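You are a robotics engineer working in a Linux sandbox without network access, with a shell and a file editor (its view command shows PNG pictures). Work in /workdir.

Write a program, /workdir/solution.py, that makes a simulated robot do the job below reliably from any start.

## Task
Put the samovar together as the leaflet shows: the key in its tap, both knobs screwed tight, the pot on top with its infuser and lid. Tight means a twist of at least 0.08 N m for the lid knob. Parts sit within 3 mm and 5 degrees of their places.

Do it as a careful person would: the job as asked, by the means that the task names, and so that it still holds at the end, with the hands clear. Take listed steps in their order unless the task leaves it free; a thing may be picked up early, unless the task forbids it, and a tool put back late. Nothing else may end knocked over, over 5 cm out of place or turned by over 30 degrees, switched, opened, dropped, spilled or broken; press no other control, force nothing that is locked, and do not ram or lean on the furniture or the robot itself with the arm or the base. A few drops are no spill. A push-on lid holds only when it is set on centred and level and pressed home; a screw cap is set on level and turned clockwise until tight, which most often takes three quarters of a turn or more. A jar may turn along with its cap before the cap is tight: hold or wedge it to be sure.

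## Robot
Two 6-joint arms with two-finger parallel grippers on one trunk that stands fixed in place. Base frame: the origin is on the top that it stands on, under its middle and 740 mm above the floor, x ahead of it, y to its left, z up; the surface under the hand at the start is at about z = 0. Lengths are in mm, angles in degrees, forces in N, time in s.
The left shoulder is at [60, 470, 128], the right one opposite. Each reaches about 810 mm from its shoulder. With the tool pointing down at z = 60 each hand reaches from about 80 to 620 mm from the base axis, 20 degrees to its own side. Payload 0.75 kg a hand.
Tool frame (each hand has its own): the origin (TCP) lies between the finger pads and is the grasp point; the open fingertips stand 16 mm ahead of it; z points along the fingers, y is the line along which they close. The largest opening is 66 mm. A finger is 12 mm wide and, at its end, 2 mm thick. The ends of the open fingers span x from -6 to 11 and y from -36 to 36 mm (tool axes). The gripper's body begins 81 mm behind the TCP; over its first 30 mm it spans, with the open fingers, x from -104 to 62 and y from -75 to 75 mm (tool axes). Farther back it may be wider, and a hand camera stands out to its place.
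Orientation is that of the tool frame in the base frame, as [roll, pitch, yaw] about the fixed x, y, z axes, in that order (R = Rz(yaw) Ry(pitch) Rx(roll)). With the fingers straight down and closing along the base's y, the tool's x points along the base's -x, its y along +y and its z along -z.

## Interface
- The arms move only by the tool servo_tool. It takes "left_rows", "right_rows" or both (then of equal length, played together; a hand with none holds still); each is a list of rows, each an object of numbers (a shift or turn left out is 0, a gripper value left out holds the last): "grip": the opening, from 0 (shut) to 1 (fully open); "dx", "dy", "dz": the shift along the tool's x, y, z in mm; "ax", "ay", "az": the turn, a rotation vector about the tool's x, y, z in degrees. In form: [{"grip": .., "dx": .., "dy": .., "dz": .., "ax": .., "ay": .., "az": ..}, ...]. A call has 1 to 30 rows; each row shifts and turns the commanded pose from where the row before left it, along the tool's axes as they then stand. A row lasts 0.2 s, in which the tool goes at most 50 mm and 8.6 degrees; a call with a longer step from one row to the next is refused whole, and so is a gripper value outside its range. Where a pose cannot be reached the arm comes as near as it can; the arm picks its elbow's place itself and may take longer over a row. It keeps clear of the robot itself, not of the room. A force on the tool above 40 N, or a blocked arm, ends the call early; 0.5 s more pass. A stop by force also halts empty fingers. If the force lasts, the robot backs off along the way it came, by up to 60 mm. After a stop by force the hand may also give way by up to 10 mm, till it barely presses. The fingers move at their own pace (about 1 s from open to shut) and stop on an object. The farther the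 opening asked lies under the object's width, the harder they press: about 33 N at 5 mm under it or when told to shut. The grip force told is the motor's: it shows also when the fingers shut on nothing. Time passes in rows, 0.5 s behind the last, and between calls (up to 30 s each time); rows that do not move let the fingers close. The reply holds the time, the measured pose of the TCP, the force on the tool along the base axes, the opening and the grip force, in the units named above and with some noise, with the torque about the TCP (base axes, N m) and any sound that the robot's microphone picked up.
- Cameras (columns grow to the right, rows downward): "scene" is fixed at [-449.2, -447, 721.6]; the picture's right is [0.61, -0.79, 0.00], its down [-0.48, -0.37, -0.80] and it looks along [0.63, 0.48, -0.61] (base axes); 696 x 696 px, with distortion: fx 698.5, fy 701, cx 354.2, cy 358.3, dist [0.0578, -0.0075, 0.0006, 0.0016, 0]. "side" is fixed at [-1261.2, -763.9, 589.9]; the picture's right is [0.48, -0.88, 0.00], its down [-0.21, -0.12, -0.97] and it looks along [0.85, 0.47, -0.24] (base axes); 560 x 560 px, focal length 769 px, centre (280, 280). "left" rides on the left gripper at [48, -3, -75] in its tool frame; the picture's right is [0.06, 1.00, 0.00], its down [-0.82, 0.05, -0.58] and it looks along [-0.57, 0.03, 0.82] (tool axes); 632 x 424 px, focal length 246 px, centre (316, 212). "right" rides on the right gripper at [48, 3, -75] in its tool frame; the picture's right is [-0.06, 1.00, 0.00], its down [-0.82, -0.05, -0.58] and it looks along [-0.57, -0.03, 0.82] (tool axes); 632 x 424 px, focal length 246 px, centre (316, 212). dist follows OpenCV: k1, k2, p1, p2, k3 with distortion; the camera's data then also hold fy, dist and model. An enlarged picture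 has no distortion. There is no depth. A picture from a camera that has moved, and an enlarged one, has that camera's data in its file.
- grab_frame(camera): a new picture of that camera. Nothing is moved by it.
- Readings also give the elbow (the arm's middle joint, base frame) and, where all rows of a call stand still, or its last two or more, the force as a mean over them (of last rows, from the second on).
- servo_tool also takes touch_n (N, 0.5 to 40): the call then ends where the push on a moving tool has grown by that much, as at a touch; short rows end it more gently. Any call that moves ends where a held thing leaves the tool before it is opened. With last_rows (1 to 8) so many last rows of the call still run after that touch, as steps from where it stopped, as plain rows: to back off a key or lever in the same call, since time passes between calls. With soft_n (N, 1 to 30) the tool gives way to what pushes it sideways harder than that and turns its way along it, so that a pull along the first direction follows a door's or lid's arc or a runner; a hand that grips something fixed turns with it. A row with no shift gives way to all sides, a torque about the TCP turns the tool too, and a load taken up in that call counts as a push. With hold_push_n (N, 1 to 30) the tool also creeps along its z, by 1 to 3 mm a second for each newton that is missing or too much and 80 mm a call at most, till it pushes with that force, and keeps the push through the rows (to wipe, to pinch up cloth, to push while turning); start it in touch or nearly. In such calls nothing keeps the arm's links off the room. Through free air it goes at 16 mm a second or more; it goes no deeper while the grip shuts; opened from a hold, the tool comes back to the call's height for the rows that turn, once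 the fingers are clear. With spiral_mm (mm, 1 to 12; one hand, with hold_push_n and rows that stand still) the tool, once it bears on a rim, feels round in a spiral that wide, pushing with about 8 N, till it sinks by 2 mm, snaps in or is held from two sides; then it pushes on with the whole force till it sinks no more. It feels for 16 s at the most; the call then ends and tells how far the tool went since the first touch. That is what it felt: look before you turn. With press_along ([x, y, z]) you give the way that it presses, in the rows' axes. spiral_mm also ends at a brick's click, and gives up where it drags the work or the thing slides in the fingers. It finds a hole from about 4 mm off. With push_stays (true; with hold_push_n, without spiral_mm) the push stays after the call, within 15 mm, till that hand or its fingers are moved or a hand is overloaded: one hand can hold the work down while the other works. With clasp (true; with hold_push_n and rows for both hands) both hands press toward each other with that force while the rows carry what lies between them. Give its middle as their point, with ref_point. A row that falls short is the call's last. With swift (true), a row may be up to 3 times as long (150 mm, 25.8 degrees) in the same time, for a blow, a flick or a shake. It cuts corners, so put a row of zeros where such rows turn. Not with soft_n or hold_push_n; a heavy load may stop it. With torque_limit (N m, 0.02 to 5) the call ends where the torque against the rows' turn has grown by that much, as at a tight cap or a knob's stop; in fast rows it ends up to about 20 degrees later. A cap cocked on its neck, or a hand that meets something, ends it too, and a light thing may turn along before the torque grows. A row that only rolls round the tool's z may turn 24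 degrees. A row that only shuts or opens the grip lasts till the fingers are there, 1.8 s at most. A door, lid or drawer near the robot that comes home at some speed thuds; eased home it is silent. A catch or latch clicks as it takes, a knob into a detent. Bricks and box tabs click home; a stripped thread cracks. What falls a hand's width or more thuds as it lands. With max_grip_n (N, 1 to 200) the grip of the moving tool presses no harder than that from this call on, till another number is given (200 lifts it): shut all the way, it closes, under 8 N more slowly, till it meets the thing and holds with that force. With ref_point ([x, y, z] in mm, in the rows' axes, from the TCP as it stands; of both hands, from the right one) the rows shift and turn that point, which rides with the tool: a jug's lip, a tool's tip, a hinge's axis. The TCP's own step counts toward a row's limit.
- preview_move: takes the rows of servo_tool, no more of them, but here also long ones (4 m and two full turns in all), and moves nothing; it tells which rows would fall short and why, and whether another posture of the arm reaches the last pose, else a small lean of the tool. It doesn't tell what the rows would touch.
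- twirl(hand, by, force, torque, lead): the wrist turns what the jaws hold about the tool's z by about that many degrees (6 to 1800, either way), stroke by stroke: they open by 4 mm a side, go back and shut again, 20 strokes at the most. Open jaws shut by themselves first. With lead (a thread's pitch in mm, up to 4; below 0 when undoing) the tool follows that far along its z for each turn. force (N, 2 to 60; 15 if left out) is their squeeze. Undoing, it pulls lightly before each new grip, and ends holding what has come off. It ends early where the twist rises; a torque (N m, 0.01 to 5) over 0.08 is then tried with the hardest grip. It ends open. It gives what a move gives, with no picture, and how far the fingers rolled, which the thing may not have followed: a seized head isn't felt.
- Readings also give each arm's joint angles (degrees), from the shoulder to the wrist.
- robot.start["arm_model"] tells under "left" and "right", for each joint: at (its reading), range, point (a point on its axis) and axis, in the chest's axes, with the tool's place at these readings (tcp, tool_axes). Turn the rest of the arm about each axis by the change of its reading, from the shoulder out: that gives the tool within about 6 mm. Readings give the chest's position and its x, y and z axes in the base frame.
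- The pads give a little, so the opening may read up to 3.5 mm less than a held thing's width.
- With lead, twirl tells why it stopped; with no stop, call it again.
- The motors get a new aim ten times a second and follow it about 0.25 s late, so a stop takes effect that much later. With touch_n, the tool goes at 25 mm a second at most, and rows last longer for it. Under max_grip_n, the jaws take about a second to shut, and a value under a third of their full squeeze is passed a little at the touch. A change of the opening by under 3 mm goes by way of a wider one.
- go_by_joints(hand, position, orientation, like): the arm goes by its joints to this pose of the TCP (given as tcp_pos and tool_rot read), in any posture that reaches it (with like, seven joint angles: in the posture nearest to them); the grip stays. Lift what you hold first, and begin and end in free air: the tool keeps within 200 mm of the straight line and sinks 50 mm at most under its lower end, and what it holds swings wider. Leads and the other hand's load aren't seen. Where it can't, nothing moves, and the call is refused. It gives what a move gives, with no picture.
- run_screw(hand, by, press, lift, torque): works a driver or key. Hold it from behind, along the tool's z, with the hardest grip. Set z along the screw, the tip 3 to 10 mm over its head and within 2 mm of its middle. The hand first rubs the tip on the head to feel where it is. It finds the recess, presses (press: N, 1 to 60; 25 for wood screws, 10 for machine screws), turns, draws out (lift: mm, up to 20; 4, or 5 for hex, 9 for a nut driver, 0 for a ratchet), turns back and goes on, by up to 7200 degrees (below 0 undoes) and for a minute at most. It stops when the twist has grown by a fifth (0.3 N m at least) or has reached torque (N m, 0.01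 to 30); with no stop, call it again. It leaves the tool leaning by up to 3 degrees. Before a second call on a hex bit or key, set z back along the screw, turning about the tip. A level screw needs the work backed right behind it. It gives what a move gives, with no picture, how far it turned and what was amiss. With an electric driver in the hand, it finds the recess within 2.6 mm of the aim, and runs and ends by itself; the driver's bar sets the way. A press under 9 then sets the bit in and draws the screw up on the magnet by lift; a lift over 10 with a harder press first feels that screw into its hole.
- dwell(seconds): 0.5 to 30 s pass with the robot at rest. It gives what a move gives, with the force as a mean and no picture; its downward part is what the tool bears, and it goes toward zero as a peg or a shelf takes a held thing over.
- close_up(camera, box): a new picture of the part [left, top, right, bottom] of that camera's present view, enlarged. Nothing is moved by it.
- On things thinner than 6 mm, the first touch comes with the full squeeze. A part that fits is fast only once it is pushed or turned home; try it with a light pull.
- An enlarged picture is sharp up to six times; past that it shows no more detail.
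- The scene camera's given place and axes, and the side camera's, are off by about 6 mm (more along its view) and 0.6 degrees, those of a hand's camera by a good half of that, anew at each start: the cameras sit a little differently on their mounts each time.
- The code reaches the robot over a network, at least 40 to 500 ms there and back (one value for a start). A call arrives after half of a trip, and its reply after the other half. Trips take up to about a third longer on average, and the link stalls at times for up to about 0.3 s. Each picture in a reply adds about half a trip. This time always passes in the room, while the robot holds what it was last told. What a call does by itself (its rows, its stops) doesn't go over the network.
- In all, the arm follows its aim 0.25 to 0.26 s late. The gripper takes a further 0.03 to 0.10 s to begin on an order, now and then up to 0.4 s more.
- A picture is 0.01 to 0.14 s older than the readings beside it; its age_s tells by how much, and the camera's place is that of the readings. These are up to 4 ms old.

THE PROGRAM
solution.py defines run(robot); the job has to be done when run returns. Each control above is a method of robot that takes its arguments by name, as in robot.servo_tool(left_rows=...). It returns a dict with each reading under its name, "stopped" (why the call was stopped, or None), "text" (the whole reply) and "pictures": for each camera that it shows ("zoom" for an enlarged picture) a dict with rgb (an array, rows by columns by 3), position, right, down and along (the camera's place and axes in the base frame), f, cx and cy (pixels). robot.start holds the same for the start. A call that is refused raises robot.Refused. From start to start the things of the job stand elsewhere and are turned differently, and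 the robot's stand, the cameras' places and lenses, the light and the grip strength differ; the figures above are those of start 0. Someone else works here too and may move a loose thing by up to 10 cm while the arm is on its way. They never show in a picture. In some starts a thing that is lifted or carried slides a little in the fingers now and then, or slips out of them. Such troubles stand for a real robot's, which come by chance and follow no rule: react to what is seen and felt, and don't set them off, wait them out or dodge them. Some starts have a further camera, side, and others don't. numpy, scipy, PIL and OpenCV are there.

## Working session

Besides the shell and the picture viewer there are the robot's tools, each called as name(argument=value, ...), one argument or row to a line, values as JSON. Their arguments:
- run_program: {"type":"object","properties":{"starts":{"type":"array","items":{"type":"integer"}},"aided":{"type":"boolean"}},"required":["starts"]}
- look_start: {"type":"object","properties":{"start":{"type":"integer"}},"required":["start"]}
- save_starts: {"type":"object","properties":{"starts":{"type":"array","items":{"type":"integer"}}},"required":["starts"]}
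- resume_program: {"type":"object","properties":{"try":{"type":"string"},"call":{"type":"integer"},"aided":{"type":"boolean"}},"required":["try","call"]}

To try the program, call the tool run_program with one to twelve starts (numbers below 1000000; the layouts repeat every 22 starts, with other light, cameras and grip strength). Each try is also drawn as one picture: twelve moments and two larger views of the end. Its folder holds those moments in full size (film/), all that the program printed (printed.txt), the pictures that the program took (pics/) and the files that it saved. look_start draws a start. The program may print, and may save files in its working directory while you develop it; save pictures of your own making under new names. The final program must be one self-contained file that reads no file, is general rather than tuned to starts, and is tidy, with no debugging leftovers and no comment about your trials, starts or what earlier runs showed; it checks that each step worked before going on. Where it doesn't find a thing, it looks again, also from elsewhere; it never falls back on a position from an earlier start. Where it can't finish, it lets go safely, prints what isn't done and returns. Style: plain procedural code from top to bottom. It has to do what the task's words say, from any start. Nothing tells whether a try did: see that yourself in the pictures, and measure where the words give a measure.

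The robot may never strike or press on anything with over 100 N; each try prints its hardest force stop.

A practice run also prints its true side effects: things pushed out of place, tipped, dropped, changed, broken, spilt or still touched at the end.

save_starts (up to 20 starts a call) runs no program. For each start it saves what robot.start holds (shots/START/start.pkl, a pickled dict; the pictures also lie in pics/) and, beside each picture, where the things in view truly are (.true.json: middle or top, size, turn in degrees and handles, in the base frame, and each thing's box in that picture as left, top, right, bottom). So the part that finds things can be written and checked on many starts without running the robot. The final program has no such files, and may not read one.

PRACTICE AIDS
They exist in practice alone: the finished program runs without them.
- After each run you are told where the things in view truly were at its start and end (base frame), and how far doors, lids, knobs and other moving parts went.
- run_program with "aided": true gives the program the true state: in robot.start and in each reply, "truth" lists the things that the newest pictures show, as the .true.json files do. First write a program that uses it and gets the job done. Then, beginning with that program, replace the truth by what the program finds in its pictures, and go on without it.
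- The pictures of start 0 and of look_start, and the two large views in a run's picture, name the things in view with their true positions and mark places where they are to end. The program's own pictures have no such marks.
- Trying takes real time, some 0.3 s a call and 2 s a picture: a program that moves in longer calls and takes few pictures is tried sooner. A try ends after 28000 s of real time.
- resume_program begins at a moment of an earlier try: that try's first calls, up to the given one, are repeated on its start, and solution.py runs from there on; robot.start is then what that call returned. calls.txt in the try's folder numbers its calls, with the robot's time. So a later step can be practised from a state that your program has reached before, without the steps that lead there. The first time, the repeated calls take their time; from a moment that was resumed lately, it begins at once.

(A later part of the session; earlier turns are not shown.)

```bash
cd /workdir && cut -c1-190 runs/012_start0/trace.txt | head -215
```

```text
[1] travel left [210. 300. 260.] miss [ 3.5  0.9 -1.1 -0.1 -0.3  0.3]
[2] travel right [ 210. -300.  260.] miss [ 0.6  1.3  1.5  0.2 -0.1 -0.2]
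[3] travel left [190. 200. 215.] miss [-3.7 -2.1 -0.3  0.3 -0.   0.4]
[4] fingers left True [ 1.4  2.  -8.4  0.2  0.4  0.1]
[6]   see left lid #0 share 0.67 sig 0.6 d [-0.5 -0.5  3.2] [-0.1  0.8  1. ] search
[6]   see left lid #1 share 0.60 sig 0.5 d [-0.4 -0.4  3.1] [-0.2  0.7  0.5] search
[6]   see left lid #2 share 0.55 sig 0.5 d [-0.4 -0.4  3. ] [-0.1  0.6 -0.3] search
[6] confirm left lid True [211.  281.    4.2] (array([216. , 280.3,   4.2]), np.float64(-83.1))
[7]   see left key #3 share 0.68 sig 0.5 d [-0.8 -0.6  1.1] [-0.1  0.4  0.9] search
[7]   see left key #4 share 0.44 sig 1.0 d [-1.3 -0.9 -0.9] [-0.7 -0.6 -2.1] search
[7]   see left key #5 share 0.42 sig 0.7 d [-1.1 -0.8 -0.4] [ 0.1 -0.7 -0. ] search
[7] confirm left key True [ 75.  209.    8.2] (array([ 74.4, 208.5,   8.2]), np.float64(96.8))
[8]   see left left knob #6 share 0.27 sig 2.5 d [ 0.8 22.2  6.2] [-1.7  1.4  0.1] search
[8] confirm left left knob False [ 163.  -243.     4.2] 
[9]   see left left knob #7 share 0.30 sig 1.1 d [6.2 3.1 4.5] [-0.4 -0.6  0.1] search
[9] confirm left left knob False [-41.  -15.    4.2] 
[10]   see left left knob #8 share 0.29 sig 2.2 d [-3.6  2.6  2.3] [-0.3  2.1  0. ] search
[10] confirm left left knob False [299.    7.    4.2] 
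[11]   see left right knob #9 share 0.27 sig 1.1 d [-0.5 12.7 -0.3] [ 1.   0.5 -0. ] search
[11] confirm left right knob False [ 163.  -245.     4.2] 
[12]   see left right knob #10 share 0.28 sig 0.5 d [3.5 0.2 1.4] [0.3 0.3 0.1] search
[12] confirm left right knob False [-41.  -15.    4.2] 
[13]   see left right knob #11 share 0.26 sig 3.3 d [-4.   3.3  3.4] [-3.2  0.3  0.2] search
[13] confirm left right knob False [299.    7.    4.2] 
[14] travel left [130. 200. 200.] miss [ 1.9 -2.9  1.9  0.6  0.5  0.6]
[16]   see left left knob #12 share 0.34 sig 1.7 d [ -2.5 -10.1  -4. ] [ 0.1 -1.6  0.5] search
[16] confirm left left knob False [ 29.  -59.    4.2] 
[17]   see left left knob #13 share 0.30 sig 1.8 d [3.2 3.9 1. ] [-1.6  0.8 -0.1] search
[17] confirm left left knob False [ 181.  -229.     4.2] 
[18]   see left left knob #14 share 0.20 sig 2.3 d [ 2.6 11.1 -0. ] [-0.9  2.  -0.4] search
[18] confirm left left knob False [ 157.  -233.     4.2] 
[19]   see left right knob #15 share 0.36 sig 1.2 d [ -2.9 -10.6  -4.2] [-0.6 -0.6  0.2] search
[19] confirm left right knob False [ 29.  -59.    4.2] 
[20]   see left right knob #16 share 0.33 sig 1.3 d [ 1.7 15.8  7.5] [-0.4 -0.4  0.2] search
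[20] confirm left right knob False [ 181.  -229.     4.2] 
[21]   see left right knob #17 share 0.23 sig 1.9 d [ 1.6 16.4  6.2] [ 1.  -1.1  0.3] search
[21] confirm left right knob False [ 157.  -231.     4.2] 
[22] travel left [260. 230. 200.] miss [-3.7 -0.3  3.3  0.1  0.2 -0.1]
[24]   see left left knob #18 share 0.23 sig 3.0 d [-4.7  4.7  8.8] [ 0.3  2.4 -0. ] search
[24] confirm left left knob False [303.  -27.    4.2] 
[25]   see left left knob #19 share 0.19 sig 3.3 d [ 0.9  5.1 -2.6] [-3.1 -0.5  0.1] search
[25] confirm left left knob False [297.   -9.    4.2] 
[26]   see left left knob #20 share 0.24 sig 1.6 d [ 1.5 -3.3  0.7] [-0.1 -1.5  0. ] search
[26] confirm left left knob False [ 63.  -17.    4.2] 
[27]   see left right knob #21 share 0.28 sig 2.3 d [ 0.8 -3.3 -1.9] [ 0.5 -2.2 -0.1] search
[27] confirm left right knob False [303.  -29.    4.2] 
[28]   see left right knob #22 share 0.26 sig 1.3 d [ 0.4 -4.1  4.4] [-1.   0.3  0.1] search
[28] confirm left right knob False [299.  -11.    4.2] 
[29]   see left right knob #23 share 0.23 sig 2.0 d [1.  3.  1.6] [1.2 1.6 0. ] search
[29] confirm left right knob False [ 63.  -19.    4.2] 
[30] travel left [160. 300. 200.] miss [ 4.6 -1.7 -0.2  0.4  0.4 -0.3]
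[32]   see left left knob #24 share 0.81 sig 0.3 d [ 0.3 -0.9 -0.5] [0.2 0.1 0. ] search
[32] confirm left left knob True [ 87.  273.    4.2] (array([ 87.4, 271.9,   4.2]), np.float64(0.0))
[33]   see left right knob #25 share 0.22 sig 1.1 d [-1.1  5.3  2.6] [-1.  -0.4 -0. ] search
[33] confirm left right knob False [387.  -55.    4.2] 
[34]   see left right knob #26 share 0.27 sig 1.3 d [-3.8 10.4  7.5] [-0.1  0.3 -0.1] search
[34] confirm left right knob False [343.  -87.    4.2] 
[35]   see left right knob #27 share 0.24 sig 1.0 d [-2.4  1.   0.7] [-1.   0.  -0.2] search
[35] confirm left right knob False [397.  -69.    4.2] 
[36] travel left [190. 130. 270.] miss [-4.2 -2.5  0.9  0.5  0.3  0.3]
[38]   see left right knob #28 share 0.27 sig 1.5 d [-1.6 -1.7 -2.3] [-0.5  1.3  0.5] search
[38] confirm left right knob False [277.   81.    4.2] 
[39]   see left right knob #29 share 0.26 sig 1.6 d [4.3 5.3 0.8] [-1.6  0.   0.2] search
[39] confirm left right knob False [-41.   -7.    4.2] 
[40]   see left right knob #30 share 0.31 sig 2.6 d [-2.1 11.8 12.6] [ 1.6 -0.1 -0. ] search
[40] confirm left right knob False [ 171.  -219.     4.2] 
[41] travel left [280. 340. 220.] miss [ 1.9 -0.1 -0.2 -0.3 -0.4 -0.3]
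[43]   see left right knob #31 share 0.36 sig 2.9 d [ 12.9 -10.5 -18.6] [1.5 0.7 0. ] search
[43] confirm left right knob False [439.  187.    4.2] 
[44]   see left right knob #32 share 0.28 sig 1.3 d [6.6 5.3 5. ] [ 0.  -1.3  0. ] search
[44] confirm left right knob False [391.  371.    4.2] 
[45]   see left right knob #33 share 0.22 sig 1.6 d [-7.7 -2.   9.7] [-0.  -0.9 -0.1] search
[45] confirm left right knob False [413.  275.    4.2] 
[46] travel left [ 90. 130. 200.] miss [-3.  -0.6 -0.6  0.8 -0.1  0.1]
[48]   see left right knob #34 share 0.33 sig 1.2 d [-4.5 -3.7 -6.3] [-0.3 -0.3 -0.2] search
[48] confirm left right knob False [  3.  -25.    4.2] 
[49]   see left right knob #35 share 0.24 sig 2.5 d [ -2.5 -16.  -12.9] [-0.5  1.1  0.3] search
[49] confirm left right knob False [ -1.  -99.    4.2] 
[50]   see left right knob #36 share 0.28 sig 1.7 d [  2.5 -20.8 -11.1] [0.7 0.3 0.1] search
[50] confirm left right knob False [ 179.  -219.     4.2] 
[51] travel left [310. 150. 270.] miss [-1.5  2.   2.8  0.3  0.4 -0.2]
[53]   see left right knob #37 share 0.24 sig 1.2 d [-2.4 -6.1  1.7] [ 1.1  0.5 -0.1] search
[53] confirm left right knob False [251.   67.    4.2] 
[54]   see left right knob #38 share 0.28 sig 1.2 d [ 0.6 -5.3 -0.4] [-0.9  0.8  0.4] search
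[54] confirm left right knob False [205.   63.    4.2] 
[55]   see left right knob #39 share 0.20 sig 2.4 d [-4.5 -0.4  3.7] [-0.9 -2.2 -0.4] search
[55] confirm left right knob False [ 59.  -25.    4.2] 
[56] travel right [ 190. -200.  215.] miss [-5.6  0.6  1.1 -0.2  0.3 -0.2]
[57] fingers right True [ 0.5  0.3  3.8 -0.  -0.2  0.3]
[59]   see right pot #40 share 0.50 sig 1.8 d [-2.2 -3.3  7.1] [-3.8 -1.6  1.2] search
[59]   see right pot #41 share 0.50 sig 2.2 d [-2.  -3.3  6.9] [ -3.5  -2.  -10.8] search
[59]   see right pot #42 share 0.41 sig 2.0 d [-1.8 -4.1  6.3] [-4.3 -1.5  2.6] search
[59] confirm right pot True [ 273.  -255.     4.2] (array([ 257.9, -233. ,    4.2]), np.float64(-81.9))
[60]   see right crown #43 share 0.16 sig 0.6 d [ 4.6 -1.9  0.6] [-0.3  0.1 -0.2] search
[60] confirm right crown False [219.   -7.    4.2] 
[61]   see right crown #44 share 0.17 sig 1.2 d [ 1.  -2.7  4.2] [ 0.3 -0.2  0.4] search
[61] confirm right crown False [213.  -21.    4.2] 
[62]   see right crown #45 share 0.17 sig 3.3 d [-2.3 10.  -5.4] [-0.2  1.7 -1.2] search
[62] confirm right crown False [427.  421.    4.2] 
[63]   see right infuser #46 share 0.67 sig 1.2 d [-0.  -2.  -0.5] [ 0.5  0.4 -0.1] search
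[63] confirm right infuser True [ 145.  -189.     4.2] (array([ 145.8, -192.3,    4.2]), np.float64(0.0))
[64] travel right [ 130. -200.  200.] miss [ 0.4  0.3  5.6 -0.1  1.6 -0.2]
[66]   see right crown #47 share 0.60 sig 5.1 d [-1.5 -1.6  0.9] [-2.4  0.6  1. ] search
[66] confirm right crown False [ 105.  -289.     4.2] 
[67]   see right crown #48 share 0.17 sig 1.5 d [ 1.1  4.2 -1.6] [-0.7 -0.1 -0.1] search
[67] confirm right crown False [215.   -9.    4.2] 
[68]   see right crown #49 share 0.14 sig 1.1 d [  0.3 -11.    1.5] [ 0.2 -0.5 -0.7] search
[68] confirm right crown False [323.  145.    4.2] 
[69]   see right pot lid #50 share 0.65 sig 0.7 d [-1.  -0.2  0.3] [-0.4 -0.2 -0.2] search
[69] confirm right pot lid True [ 197.  -309.     4.2] (array([ 196.4, -308.1,    4.2]), np.float64(0.0))
[70] travel right [ 260. -230.  200.] miss [-5.3 -1.2  0.6  0.1  0.4  0. ]
[72]   see right crown #51 share 0.15 sig 1.2 d [-3.  -4.1 -0.7] [ 0.4 -0.3 -0. ] search
[72] confirm right crown False [335.  359.    4.2] 
[73]   see right crown #52 share 0.19 sig 2.5 d [-0.2  5.2  3.8] [ 0.8 -0.8 -0.2] search
[73] confirm right crown False [361.  481.    4.2] 
[74]   see right crown #53 share 0.18 sig 0.9 d [ 1.4 -5.2 -0.4] [ 0.3 -0.2 -0.1] search
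[74] confirm right crown False [351.  433.    4.2] 
[75] travel right [ 160. -300.  200.] miss [ 1.9 -0.4 -1.1  0.1  0.6 -0.2]
[77]   see right crown #54 share 0.55 sig 1.9 d [-2.3  1.   0.4] [0.5 0.8 1.2] search
[77] confirm right crown True [  99.  -291.     4.2] (array([  98.9, -288.8,    4.2]), np.float64(-0.0))
[78] travel right [ 210. -300.  260.] miss [-0.3 -1.  -5.8  0.2 -0.3  0.1]
[79] travel left [228.2  78.1 348.3] miss [-2.6 -0.1  2.8  0.3  0.4  0. ]
[81]   see left body #55 share 0.60 sig 1.1 d [-1.5 -0.8  0.3] [-0.   0.7  1.4] search
[81]   see left body #56 share 0.60 sig 1.1 d [-0.4 -2.3 -0. ] [-0.5  0.3 -0.5] search
[81]   see left body #57 share 0.57 sig 1.5 d [-2.1 -1.5  0.3] [-0.2  0.9  0.5] search
[81] confirm left body True [247.  17.   0.] (array([248.7,  14.9,   0. ]), np.float64(-88.0))
[82]   see left tap #58 share 0.79 sig 1.2 d [-0.1  0.8  0.9] [-0.4  0.3 -1. ] 
[83] travel right [ 210. -300.  260.] miss [-0.  -0.8 -3.6  0.2 -0.  -0. ]
[84] travel left [259.   73.2 276. ] miss [  1.3  -2.1 -10.1  -0.5  -1.4   0.2]
[85]   see left body #59 share 0.58 sig 3.0 d [ 1.  -2.4 -0.7] [-0.7 -0.1 -0.8] 
[86]   see left tap #60 share 0.75 sig 0.7 d [0.4 0.5 1.6] [-0.   0.1  0. ] 
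[87] travel left [201.7  55.2 276. ] miss [ 0.5  1.6 -9.5  0.9 -0.8 -0.6]
[88]   see left body #61 share 0.59 sig 1.6 d [-1.4  1.3 -1. ] [0.1 0.3 0.4] 
[89]   see left tap #62 share 0.70 sig 0.8 d [0.3 0.6 1. ] [-0.1 -0.  -0.6] 
[90] travel left [210. 300. 260.] miss [ 3.5 -1.8 -0.6  0.1  0.3 -0. ]
[91] travel right [204.1 -21.7 275. ] miss [-3.   1.9  4.2 -0.3  0.   0.1]
[92]   see right body #63 share 0.45 sig 1.7 d [-3.6 -0.6 -1.5] [-1.  -0.2  1.7] 
[92]   unseen right tap
[93] travel right [261.3 -39.4 275. ] miss [-1.8 -2.3  4.  -0.3  0.1  0.1]
[94]   see right body #64 share 0.51 sig 2.1 d [ 2.5 -2.3 -1.3] [-0.5 -0.4 -0.5] 
[95]   see right tap #65 share 0.70 sig 1.0 d [-0.4 -0.4 -1.2] [0.4 0.1 0.1] 
[96] travel right [ 210. -300.  260.] miss [ 0.9 -1.  -0.6  0.3  0.5  0.2]
[96] plan left key tilt 0 turn 0 joints [-86.9   1.6 122.3  -1.4  56.2  86.3] [-80.4  32.7  66.5  -1.4  81.  -83.7]
[97] travel left [ 71.9 215.3 118.2] miss [-2.7 -0.4  2.5  0.9 -0.7  0.5]
[98] gap left 45.6 44.8 0.1
[99]   see left key #66 share 0.65 sig 1.3 d [0.2 1.7 1.2] [-0.3  0.6 -0.2] 
[101] settle 2 miss [ 0.6 -0.5  5.1  0.1  0.  -0.1]
[103]   see left key #67 share 0.69 sig 0.7 d [-0.3 -0.   0.4] [-0.3  0.4 -0. ] 
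[104] settle 1 miss [-0.3 -0.4  2.5 -0.2  0.  -0.1]
[115] settle 10 miss [ 0.6  0.7 -1.1 -0.3  0.2 -0.3]
[116] gap left 0 32.2 33.2
[118]   see left key #68 share 0.66 sig 1.3 d [ 0.3  0.4 -2.1] [-0.1 -1.6  0.2] 
[119] travel right [ 210. -300.  260.] miss [-1.3 -0.3 -0.4  0.2  0.5 -0.1]
[121] travel left [134.9  16.2 181.2] miss [-0.6 -1.7 -0.1 -0.1  0.5 -0.3]
[122]   see left key #69 share 0.63 sig 0.6 d [ 0.6  0.  -1. ] [ 0.1 -0.2  0. ] 
[122]   unseen right tap
[123]   see left tap #70 share 0.77 sig 0.8 d [-0.7  0.4  1.5] [-0.2 -0.6 -0. ] 
[123]   unseen right key
[124] settle 1 miss [-0.7  0.  -3.6 -0.2  0.  -0.2]
[126]   see left key #71 share 0.58 sig 0.6 d [ 0.1  0.3 -0.8] [0.4 0.3 0.1] 
[126]   unseen right tap
[127]   see left tap #72 share 0.76 sig 1.0 d [ 0.  -0.1  0.6] [-0.2 -0.7 -0. ] 
[127]   unseen right key
[128] settle 1 miss [ 0.3 -0.2 -1.4  0.2 -0.2  0.1]
[129]    low [-0.1  0.4 26.3 -0.2  0.1 -0.1] [0.5, -0.1, 2.6]
[130]    low [-0.9  0.7 23.9 -0.1  0.5 -0.1] [1.2, -2.0, 3.3]
[131]    low [ 0.1  0.6 21.7 -0.1  0.5 -0.1] [1.5, 0.6, 2.0]
[132]    low [ 0.6  0.1 19.1 -0.1  0.2  0.1] [-0.4, -3.3, 5.3]
[133]    low [ 0.7 -0.2 16.9 -0.1  0.2  0.1] [0.8, -2.0, 2.1]
[134]    low [-0.3  0.1 13.7 -0.1  0.3  0.2] [-0.4, -1.7, 2.3]
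[135]    low [-0.1  0.4 12.   0.2  0.3  0.1] [0.6, -3.0, 3.9]
[136]    low [ 0.3  0.5 10.6  0.2  0.2  0. ] [0.6, -1.5, 2.5]
[137]    low [ 0.3 -0.5  9.   0.1  0.1  0.1] [0.1, 0.0, 1.2]
[138]    low [ 0.4 -0.3  7.9  0.1  0.   0.1] [-0.5, -1.8, 3.2]
[139]    low [ 0.7 -0.2  6.1  0.1  0.   0.1] [0.6, -0.8, 3.4]
[140]    low [ 0.3 -0.   3.7  0.1  0.   0.1] [0.5, -1.4, 2.8]
[141]    low [ 0.6 -0.3  1.6  0.1  0.   0.1] [0.4, -0.5, 3.7]
[142]    low [ 0.  -0.8 -0.6 -0.3  0.2 -0.4] [-0.9, 1.2, 5.8]
[143]    low [ 0.1 -0.8 -0.8 -0.3  0.2 -0.1] [-0.4, -4.0, 10.9]
[144]    low [ 0.4 -0.7 -1.  -0.3  0.1 -0.1] [-0.1, -1.9, 15.4]
[145]    low [ 0.7 -0.5 -1.1 -0.2 -0.1 -0.1] [-0.4, -0.5, 17.6]
[145] lowered -1.1
[146] gap left 45.6 45.4 0.0
[148]   see left key #73 share 0.70 sig 0.5 d [-0.5 -0.6  1.2] [-0.1 -0.5 -0.3] 
[148]   unseen right key
[149]   see left tap #74 share 0.71 sig 0.6 d [-0.1  0.4 -0.5] [-0.1 -0.4 -0. ] 
[149]   unseen right tap
[149] SEAT key [ 0.7 -0.2  0.5  0.4  0.  -0.3] [132.   15.6  79.6] -89.4
[150] travel right [ 210. -300.  260.] miss [-1.6  0.4  0.7  0.1  0.7 -0.2]
[150] plan left lid tilt 10 turn 0 joints [-48.5  -3.6 131.9  -3.2  42.    6.1] [-67.9  30.9  53.7   0.2  85.7 -11.2]
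[151] travel left [216.1 288.4 101.8] miss [ 0.5 -0.7 -2.9 -0.1 -0.3  0.5]
[152] gap left 64 63.5 0.0
[153]   see left lid #75 share 0.70 sig 1.1 d [-0.2  0.5 -1.3] [ 0.2  0.2 -0.4] 
[154] settle 1 miss [ 1.3 -0.8  6.7 -0.1  0.3  0.2]
[156]   see left lid #76 share 0.67 sig 0.6 d [-0.  -0.2 -0.4] [ 0.   0.1 -0. ] 
[157] settle 1 miss [-0.8  0.   3.5  0.1  0.3  0. ]
[159] settle 1 miss [-0.2  0.5  0.5  0.1 -0.2 -0.1]
[160] gap left 0 49.4 32.5
[162]   see left lid #77 share 0.65 sig 0.7 d [-0.5 -0.6 -0.5] [-0.4 -0.  -0.2] 
[163] travel right [ 210. -300.  260.] miss [-1.9  0.4  0.6  0.1  0.6 -0.1]
[164] travel left [248.8  16.8 251. ] miss [-1.  -2.5 -2.   0.6 -0.1  0.4]
[165]   see left lid #78 share 0.64 sig 0.3 d [-0.   0.1 -0.1] [0.1 0.  0.1] 
[166]   see right body #79 share 0.65 sig 3.8 d [-0.8  3.7 -2.9] [-0.4 -0.3 -0.9] 
[166]   unseen left body
[167]   see right lid #80 share 0.57 sig 3.2 d [ 1.6  7.4 -2.8] [0.5 0.2 0.2] 
[169] settle 2 miss [-0.4 -0.8 -3.1  0.1 -0.1 -0.1]
[171]   see left lid #81 share 0.63 sig 0.2 d [ 0.  -0.1 -0.1] [-0. -0.  0.] 
[171]   unseen right body
[171]   unseen left body
[172]   see right lid #82 share 0.57 sig 2.5 d [ 1.6  4.5 -1.8] [-0.  -0.   0.1] 
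[174] settle 2 miss [ 0.3 -0.5  1.7  0.  -0.2  0. ]
[175]    low [ 0.1 -0.4  9.3 -0.   0.2 -0.1] [5.9, -11.6, 3.4]
[176]    low [ 0.5 -0.5  7.7  0.   0.1 -0.2] [5.9, -12.6, 2.4]
[177]    low [ 0.9 -0.5  6.2 -0.  -0.   0.1] [5.5, -12.7, 2.5]
[178]    low [ 0.5 -1.   6.  -0.2 -0.1  0.2] [2.9, -8.2, 0.4]
```

View /workdir/runs/012_start0/film.png

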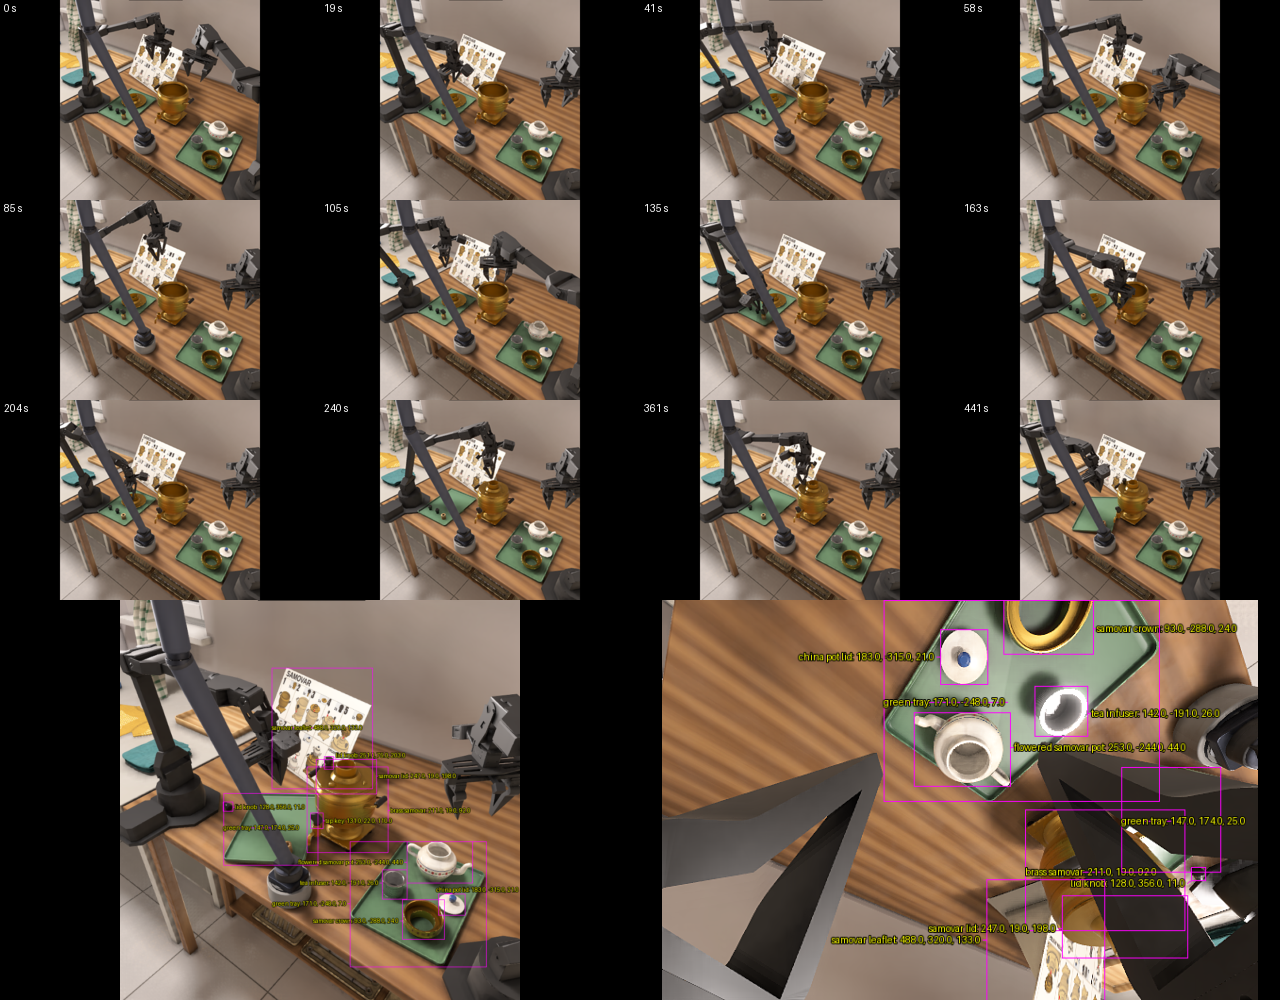

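```bash
cd /workdir && ls && wc -l p/*.py && cat p/1_geometry.py p/2_parts.py
```

```text
build.sh
dev.py
p
pics
runs
shots
solution.py
src
start0
t1.py
t10.py
t11.py
t12.py
t13.py
t14.py
t15.py
t16.py
t17.py
t2.py
t3.py
t4.py
t5.py
t6.py
t7.py
t8.py
t9.py
tools_m.py
trace.py
v
v1.py
v2.py
   76 p/1_geometry.py
  117 p/2_parts.py
  195 p/3_outline.py
  145 p/4_belief.py
  251 p/5_seeing.py
  224 p/6_moving.py
  271 p/7_job.py
 1279 total
"""Puts the samovar together in the leaflet's order.

The hand cameras find each part by fitting its outline to the picture. One Kalman filter takes in
every fit and keeps the parts' poses, the cameras' mounts and the errors of the arms' readings.
Each part is gripped, measured in the hand, lowered onto its seat and checked by a further look.
Lengths are in mm, angles in degrees; a pose is a 4 x 4 matrix, a twist is (shift, turn).
"""
import cv2
import numpy as np
from scipy.ndimage import gaussian_filter1d
from scipy.spatial import ConvexHull
from scipy.spatial.transform import Rotation


# ---------------------------------------------------------------- poses

def rot(turn):
    """Rotation matrix of a rotation vector."""
    return cv2.Rodrigues(np.radians(np.asarray(turn, float)))[0]


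def pose(shift=(0, 0, 0), turn=(0, 0, 0)):
    T = np.eye(4)
    T[:3, :3], T[:3, 3] = rot(turn), shift
    return T


def inv(T):
    back = np.eye(4)
    back[:3, :3], back[:3, 3] = T[:3, :3].T, -T[:3, :3].T @ T[:3, 3]
    return back


def twisted(T, twist):
    return T @ pose(twist[:3], twist[3:])


def between(A, B):
    """The twist, in A's axes, that takes A to B."""
    D = inv(A) @ B
    return np.r_[D[:3, 3], Rotation.from_matrix(D[:3, :3]).as_rotvec(degrees=True)]


def adjoint(T):
    """Turns a small twist of the frame T into the same motion told in T's parent frame."""
    A = np.zeros((6, 6))
    A[:3, :3] = A[3:, 3:] = T[:3, :3]
    A[:3, 3:] = np.radians(np.cross(T[:3, 3], T[:3, :3].T).T)
    return A


def moved(T, points):
    return np.asarray(points, float) @ T[:3, :3].T + T[:3, 3]


def unit(v):
    return v / np.maximum(np.linalg.norm(v, axis=-1, keepdims=True), 1e-9)


def heading(T):
    return np.degrees(np.arctan2(T[1, 0] - T[0, 1], T[0, 0] + T[1, 1]))


def lean(T):
    return np.degrees(np.arccos(np.clip(T[2, 2], -1, 1)))


def spread(*sigmas):
    return np.diag(np.square(np.array(sigmas, float)))


def pointing(point, azimuth, tilt):
    """Tool pose with the fingers down, leaning toward the azimuth, the camera on the lower side."""
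    return pose(point, (0, 0, azimuth)) @ pose(turn=(0, 180 - tilt, 0))


# ---------------------------------------------------------------- shapes of the parts

def lathe(profile, at=(0, 0, 0), turn=(0, 0, 0), weight=1.0):
    """Solid of revolution from (radius, height) corners; a third number weights a visible crease."""
    rows = np.array([(*corner, 0)[:3] for corner in profile], float)
    return dict(profile=rows[:, :2], crease=rows[:, 2], frame=pose(at, turn), weight=weight)


def block(corners, weight=1.0):
    """Convex solid; with weight 0 it only hides what lies behind it."""
    hull = ConvexHull(corners)
    ridges = [(face[k - 1], face[k - 2], f, g) for f, face in enumerate(hull.simplices)
              for k, g in enumerate(hull.neighbors[f]) if g > f]
    return dict(corners=hull.points, planes=hull.equations, ridges=ridges, frame=pose(), weight=weight)


def tube(path):
    """Bent tube through (x, z, radius) points."""
    return [lathe([(r0, 0), (r1, np.hypot(x1 - x0, z1 - z0))], (x0, 0, z0),
                  (0, np.degrees(np.arctan2(x1 - x0, z1 - z0)), 0))
            for (x0, z0, r0), (x1, z1, r1) in zip(path, path[1:])]


def finger_edges(gap):
    """The sharp edges by which a hand camera sees its own fingers."""
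    lines = np.array([[(-1.4, -0.1, 16.0), (8.2, -0.1, 16.1)], [(-1.4, -0.1, 16.0), (-19.9, 5.0, -35)],
                      [(8.2, 2.4, 16.1), (15.55, 17.75, -20)]]) + (0, gap / 2, 0)
    return [dict(lines=np.r_[lines, lines * (1, -1, 1)], frame=pose(), weight=1.0)]


def hand_solids(gap):
    tip = [(x, y, 17) for x in (-2, 9) for y in (-0.6, 3)] + [(x, y, -75) for x in (-34, 27) for y in (8, 42)]
    heel = [(x, y, z) for x, z in ((15, -40), (27, -50), (33, -75), (0, -75)) for y in (6, 45)]
    body = [(x, y, z) for x in (-104, 35) for y in (-75, 75) for z in (-81, -200)]
    return [block(body, 0)] + [block((np.array(corners) + (0, gap / 2, 0)) * (1, side, 1), 0)
                               for corners in (tip, heel) for side in (1, -1)]


HANDLE = [(0, -21.7), (5.5, -21.7), (7.7, -19.3), (7.7, 19.3), (5.5, 21.7), (0, 21.7)]
STUD = [(0, 10), (2.2, 10), (2.2, 18.7), (1.4, 19.5, .5), (0, 19.5)]
BLADE = [(6.1, 32.75), (15.8, 38.5), (15.8, 50.6), (1.5, 58.5)]
HOLDER = lathe([(0, -4), (11.9, -4), (11.9, 20.8, .5), (10.9, 21.8, .5), (0, 21.8)])
KNOB = dict(
    shape=[lathe([(0, 0), (7.8, 0), (7.8, 10.7, .3), (11, 14.9, .3), (11, 24.7, .5), (8, 27.8, .5), (0, 27.8)])],
    bulk=[(0, 0, 11, 0, 28)], paint=[('dark', 6, 21)], size=11, symmetry=0,
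    grip=(0, 0, 21), pad=(0, 0, 9), width=22, support='lid', entry=9.3)

# shape: solids for the cameras. bulk: upright cylinders (x, y, radius, foot, top) to keep clear of.
# paint: rings (colour, radius, height) inside the outline. size: radius of the main outline.
# symmetry: turn after which it looks the same, 0 if round. grip: the point held, pad: the same point
# in the tool's frame. seat: its place on the support. entry: height over the seat where they first meet.
PARTS = {
    'body': dict(
        shape=[lathe([(0, 55), (38, 55), (64, 69.4), (73.9, 86.4), (78.3, 109), (79.3, 147.8), (79.7, 151.6),
                      (79.7, 162.4), (73, 173.8), (73, 176.1), (73.8, 181.9, .3), (69.2, 182, .5), (67.7, 179.9),
                      (67.7, 171.2, .5), (74.8, 160), (74.8, 110.1), (58, 70), (0, 70)]),
               lathe(HANDLE, (103.3, 0, 154.1), (90, 0, 0)), lathe(HANDLE, (-103.3, 0, 154.1), (90, 0, 0)),
               lathe([(0, 0), (10.9, 0), (10.9, 27), (0, 27)], (0, -115.5, 74), weight=2),
               lathe([(0, 74), (5.7, 74), (5.7, 100), (0, 100)], (0, 0, 89), (90, 0, 0), weight=2)],
        bulk=[(0, 0, 80, 0, 165), (0, 0, 75, 0, 182), (0, -95, 8, 80, 96), (0, -115.5, 11, 70, 101),
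              (0, -140, 12, 55, 92)] + [(x, y, 14, 145, 163) for x in (-98, 98) for y in (-18, 0, 18)],
        paint=[('brass', 55, 150)], size=75, symmetry=360),
    'tap': dict(
        shape=[lathe([(0, -30), (8, -30), (10.9, -27), (10.9, -1.2, .5), (10, 0, .5), (8, 0, .5), (6.5, -1.6, .5),
                      (5.8, -22), (0, -22)]),
               lathe([(0, -41), (5.7, -41), (5.7, -15), (0, -15)], (0, 0, -12), (90, 0, 0))],
        bulk=[], size=11, symmetry=360, support='body', seat=(0, -115.5, 101)),
    'key': dict(
        shape=[lathe([(0, 0), (5, 0), (6, 22), (9.9, 22, .5), (9.9, 25, .5), (8.3, 26.6, .5), (0, 26.6)]),
               block([(side * x, y, z) for x, z in BLADE for side in (1, -1) for y in (-4, 4)])],
        bulk=[(0, 0, 6, 0, 22), (0, 0, 16, 22, 59)], paint=[('dark', 2, 46), ('dark', 2, 52)], size=12, symmetry=180,
        grip=(0, 0, 46), pad=(3, 0, 9), width=31.6, support='tap', seat=(0, 0, -22), entry=22),
    'lid': dict(
        shape=[lathe([(22.1, 0), (65.5, 0), (67.5, 2.4), (67.5, 7.5), (73.5, 7.5, .3), (73.5, 9, .5),
                      (72.4, 10.2, .5), (38, 10.2, .5), (29, 22.2, .5), (25, 22.2, .5), (25, 42.2, .5),
                      (24, 43.2, .5), (22, 43.2, .5), (22, 10, .3), (22.1, 0)]),
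               lathe(STUD, (55.7, 0, 0), weight=2), lathe(STUD, (-55.7, 0, 0), weight=2),
               lathe([(0, 10), (6.9, 10, .5), (6.9, 16.3, .5), (3.8, 19.7, .5), (0, 19.7)], (0, -55.7, 0), weight=2)],
        bulk=[(0, 0, 73.5, 0, 10), (0, 0, 33, 10, 20), (0, 0, 25, 20, 43), (0, -55.7, 7, 10, 20)],
        paint=[('brass', 48, 10), ('brass', 66, 10)], size=73, symmetry=360,
        grip=(0, 0, 35), pad=(3, 0, 8), width=50, support='body', seat=(0, 0, 174.5), entry=7.5),
    'left knob': dict(KNOB, seat=(-55.7, 0, 10.2)),
    'right knob': dict(KNOB, seat=(55.7, 0, 10.2)),
    'crown': dict(
        shape=[lathe([(25.7, 0), (28.5, 0, .5), (28.5, 18.8), (39.1, 18.8), (40.9, 22.1, .5), (40.9, 38.7, .5),
                      (39.8, 39.7, .5), (38.8, 39.7, .5), (37.8, 38.7, .5), (37.8, 22.6), (25.7, 22.6, .5),
                      (25.7, 0, .5)])],
        bulk=[(0, 0, 28.5, 0, 19), (0, 0, 41, 19, 40)], paint=[('brass', 33, 27)], size=41, symmetry=0,
        grip=(0, 39.3, 33), pad=(3, 0, 9), width=3.1, support='lid', seat=(0, 0, 22.2), entry=21),
    'pot': dict(
        shape=[lathe([(0, 0), (28.5, 0), (29.7, 2.7), (44, 34.7), (44.9, 47.3), (42.2, 58.1), (27.3, 71, .5),
                      (27.3, 79.9, .3), (24.1, 79.9, .5), (24.1, 67.5), (40, 50), (25, 4), (0, 4)])]
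        + tube([(40.6, 30.1, 9.5), (60.1, 41.75, 6.5), (63.25, 59.5, 5.5), (70.6, 70.75, 4.5)])
        + tube([(-40.6, 58, 4.3), (-60.75, 62, 4.3), (-68.75, 56, 4.3), (-68.9, 40, 4.3), (-59.5, 35.25, 4.5),
                (-42.5, 30.6, 4.4)]),
        bulk=[(0, 0, 30, 0, 15), (0, 0, 45, 15, 62), (0, 0, 27.3, 62, 80), (55, 0, 10, 25, 62), (68, 0, 8, 45, 76),
              (-52, 0, 8, 28, 66), (-66, 0, 8, 32, 66)],
        paint=[('white', 35, 64)], size=45, symmetry=360,
        grip=(0, 0, 77), pad=(3, 0, 12), width=54.6, support='crown', seat=(0, 0, 22.6), entry=17),
    'infuser': dict(
        shape=[lathe([(0, 0), (21, 0), (23, 2.5), (23, 43.3), (27.2, 43.3), (27.2, 44.5, .5), (21.9, 44.5, .5),
                      (20.7, 43.2, .5), (20.7, 3, .3), (0, 3)])],
        bulk=[(0, 0, 23, 0, 43), (0, 0, 27.2, 43, 44.5)], paint=[('grey', 24.5, 44.5)], size=27, symmetry=0,
        grip=(0, 0, 44), pad=(3, 0, 11), width=54.4, support='pot', seat=(0, 0, 36.6), entry=43.3),
    'pot lid': dict(
        shape=[lathe([(0, 0), (19, 0), (19, 6.5), (27.5, 6.5, .5), (27.5, 8.7, .5), (18, 12), (4.2, 15.5, .3),
                      (4.2, 18.5), (5, 18.5), (7.3, 21.5), (7.3, 30, .5), (4.6, 32.4, .5), (0, 32.4)])],
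        bulk=[(0, 0, 19, 0, 6), (0, 0, 27.5, 6, 12), (0, 0, 7.3, 12, 33)],
        paint=[('white', 20, 11), ('blue', 3, 27)], size=27, symmetry=0,
        grip=(0, 0, 26), pad=(3, 0, 9), width=14.6, support='infuser', seat=(0, 0, 38), entry=6.5),
}
TRAY_FLOOR, HOLDER_FLOOR = 4.2, 8.2
HANDS = ('left', 'right')
SIDE = dict(left=1, right=-1)
OTHER = dict(left='right', right='left')
```

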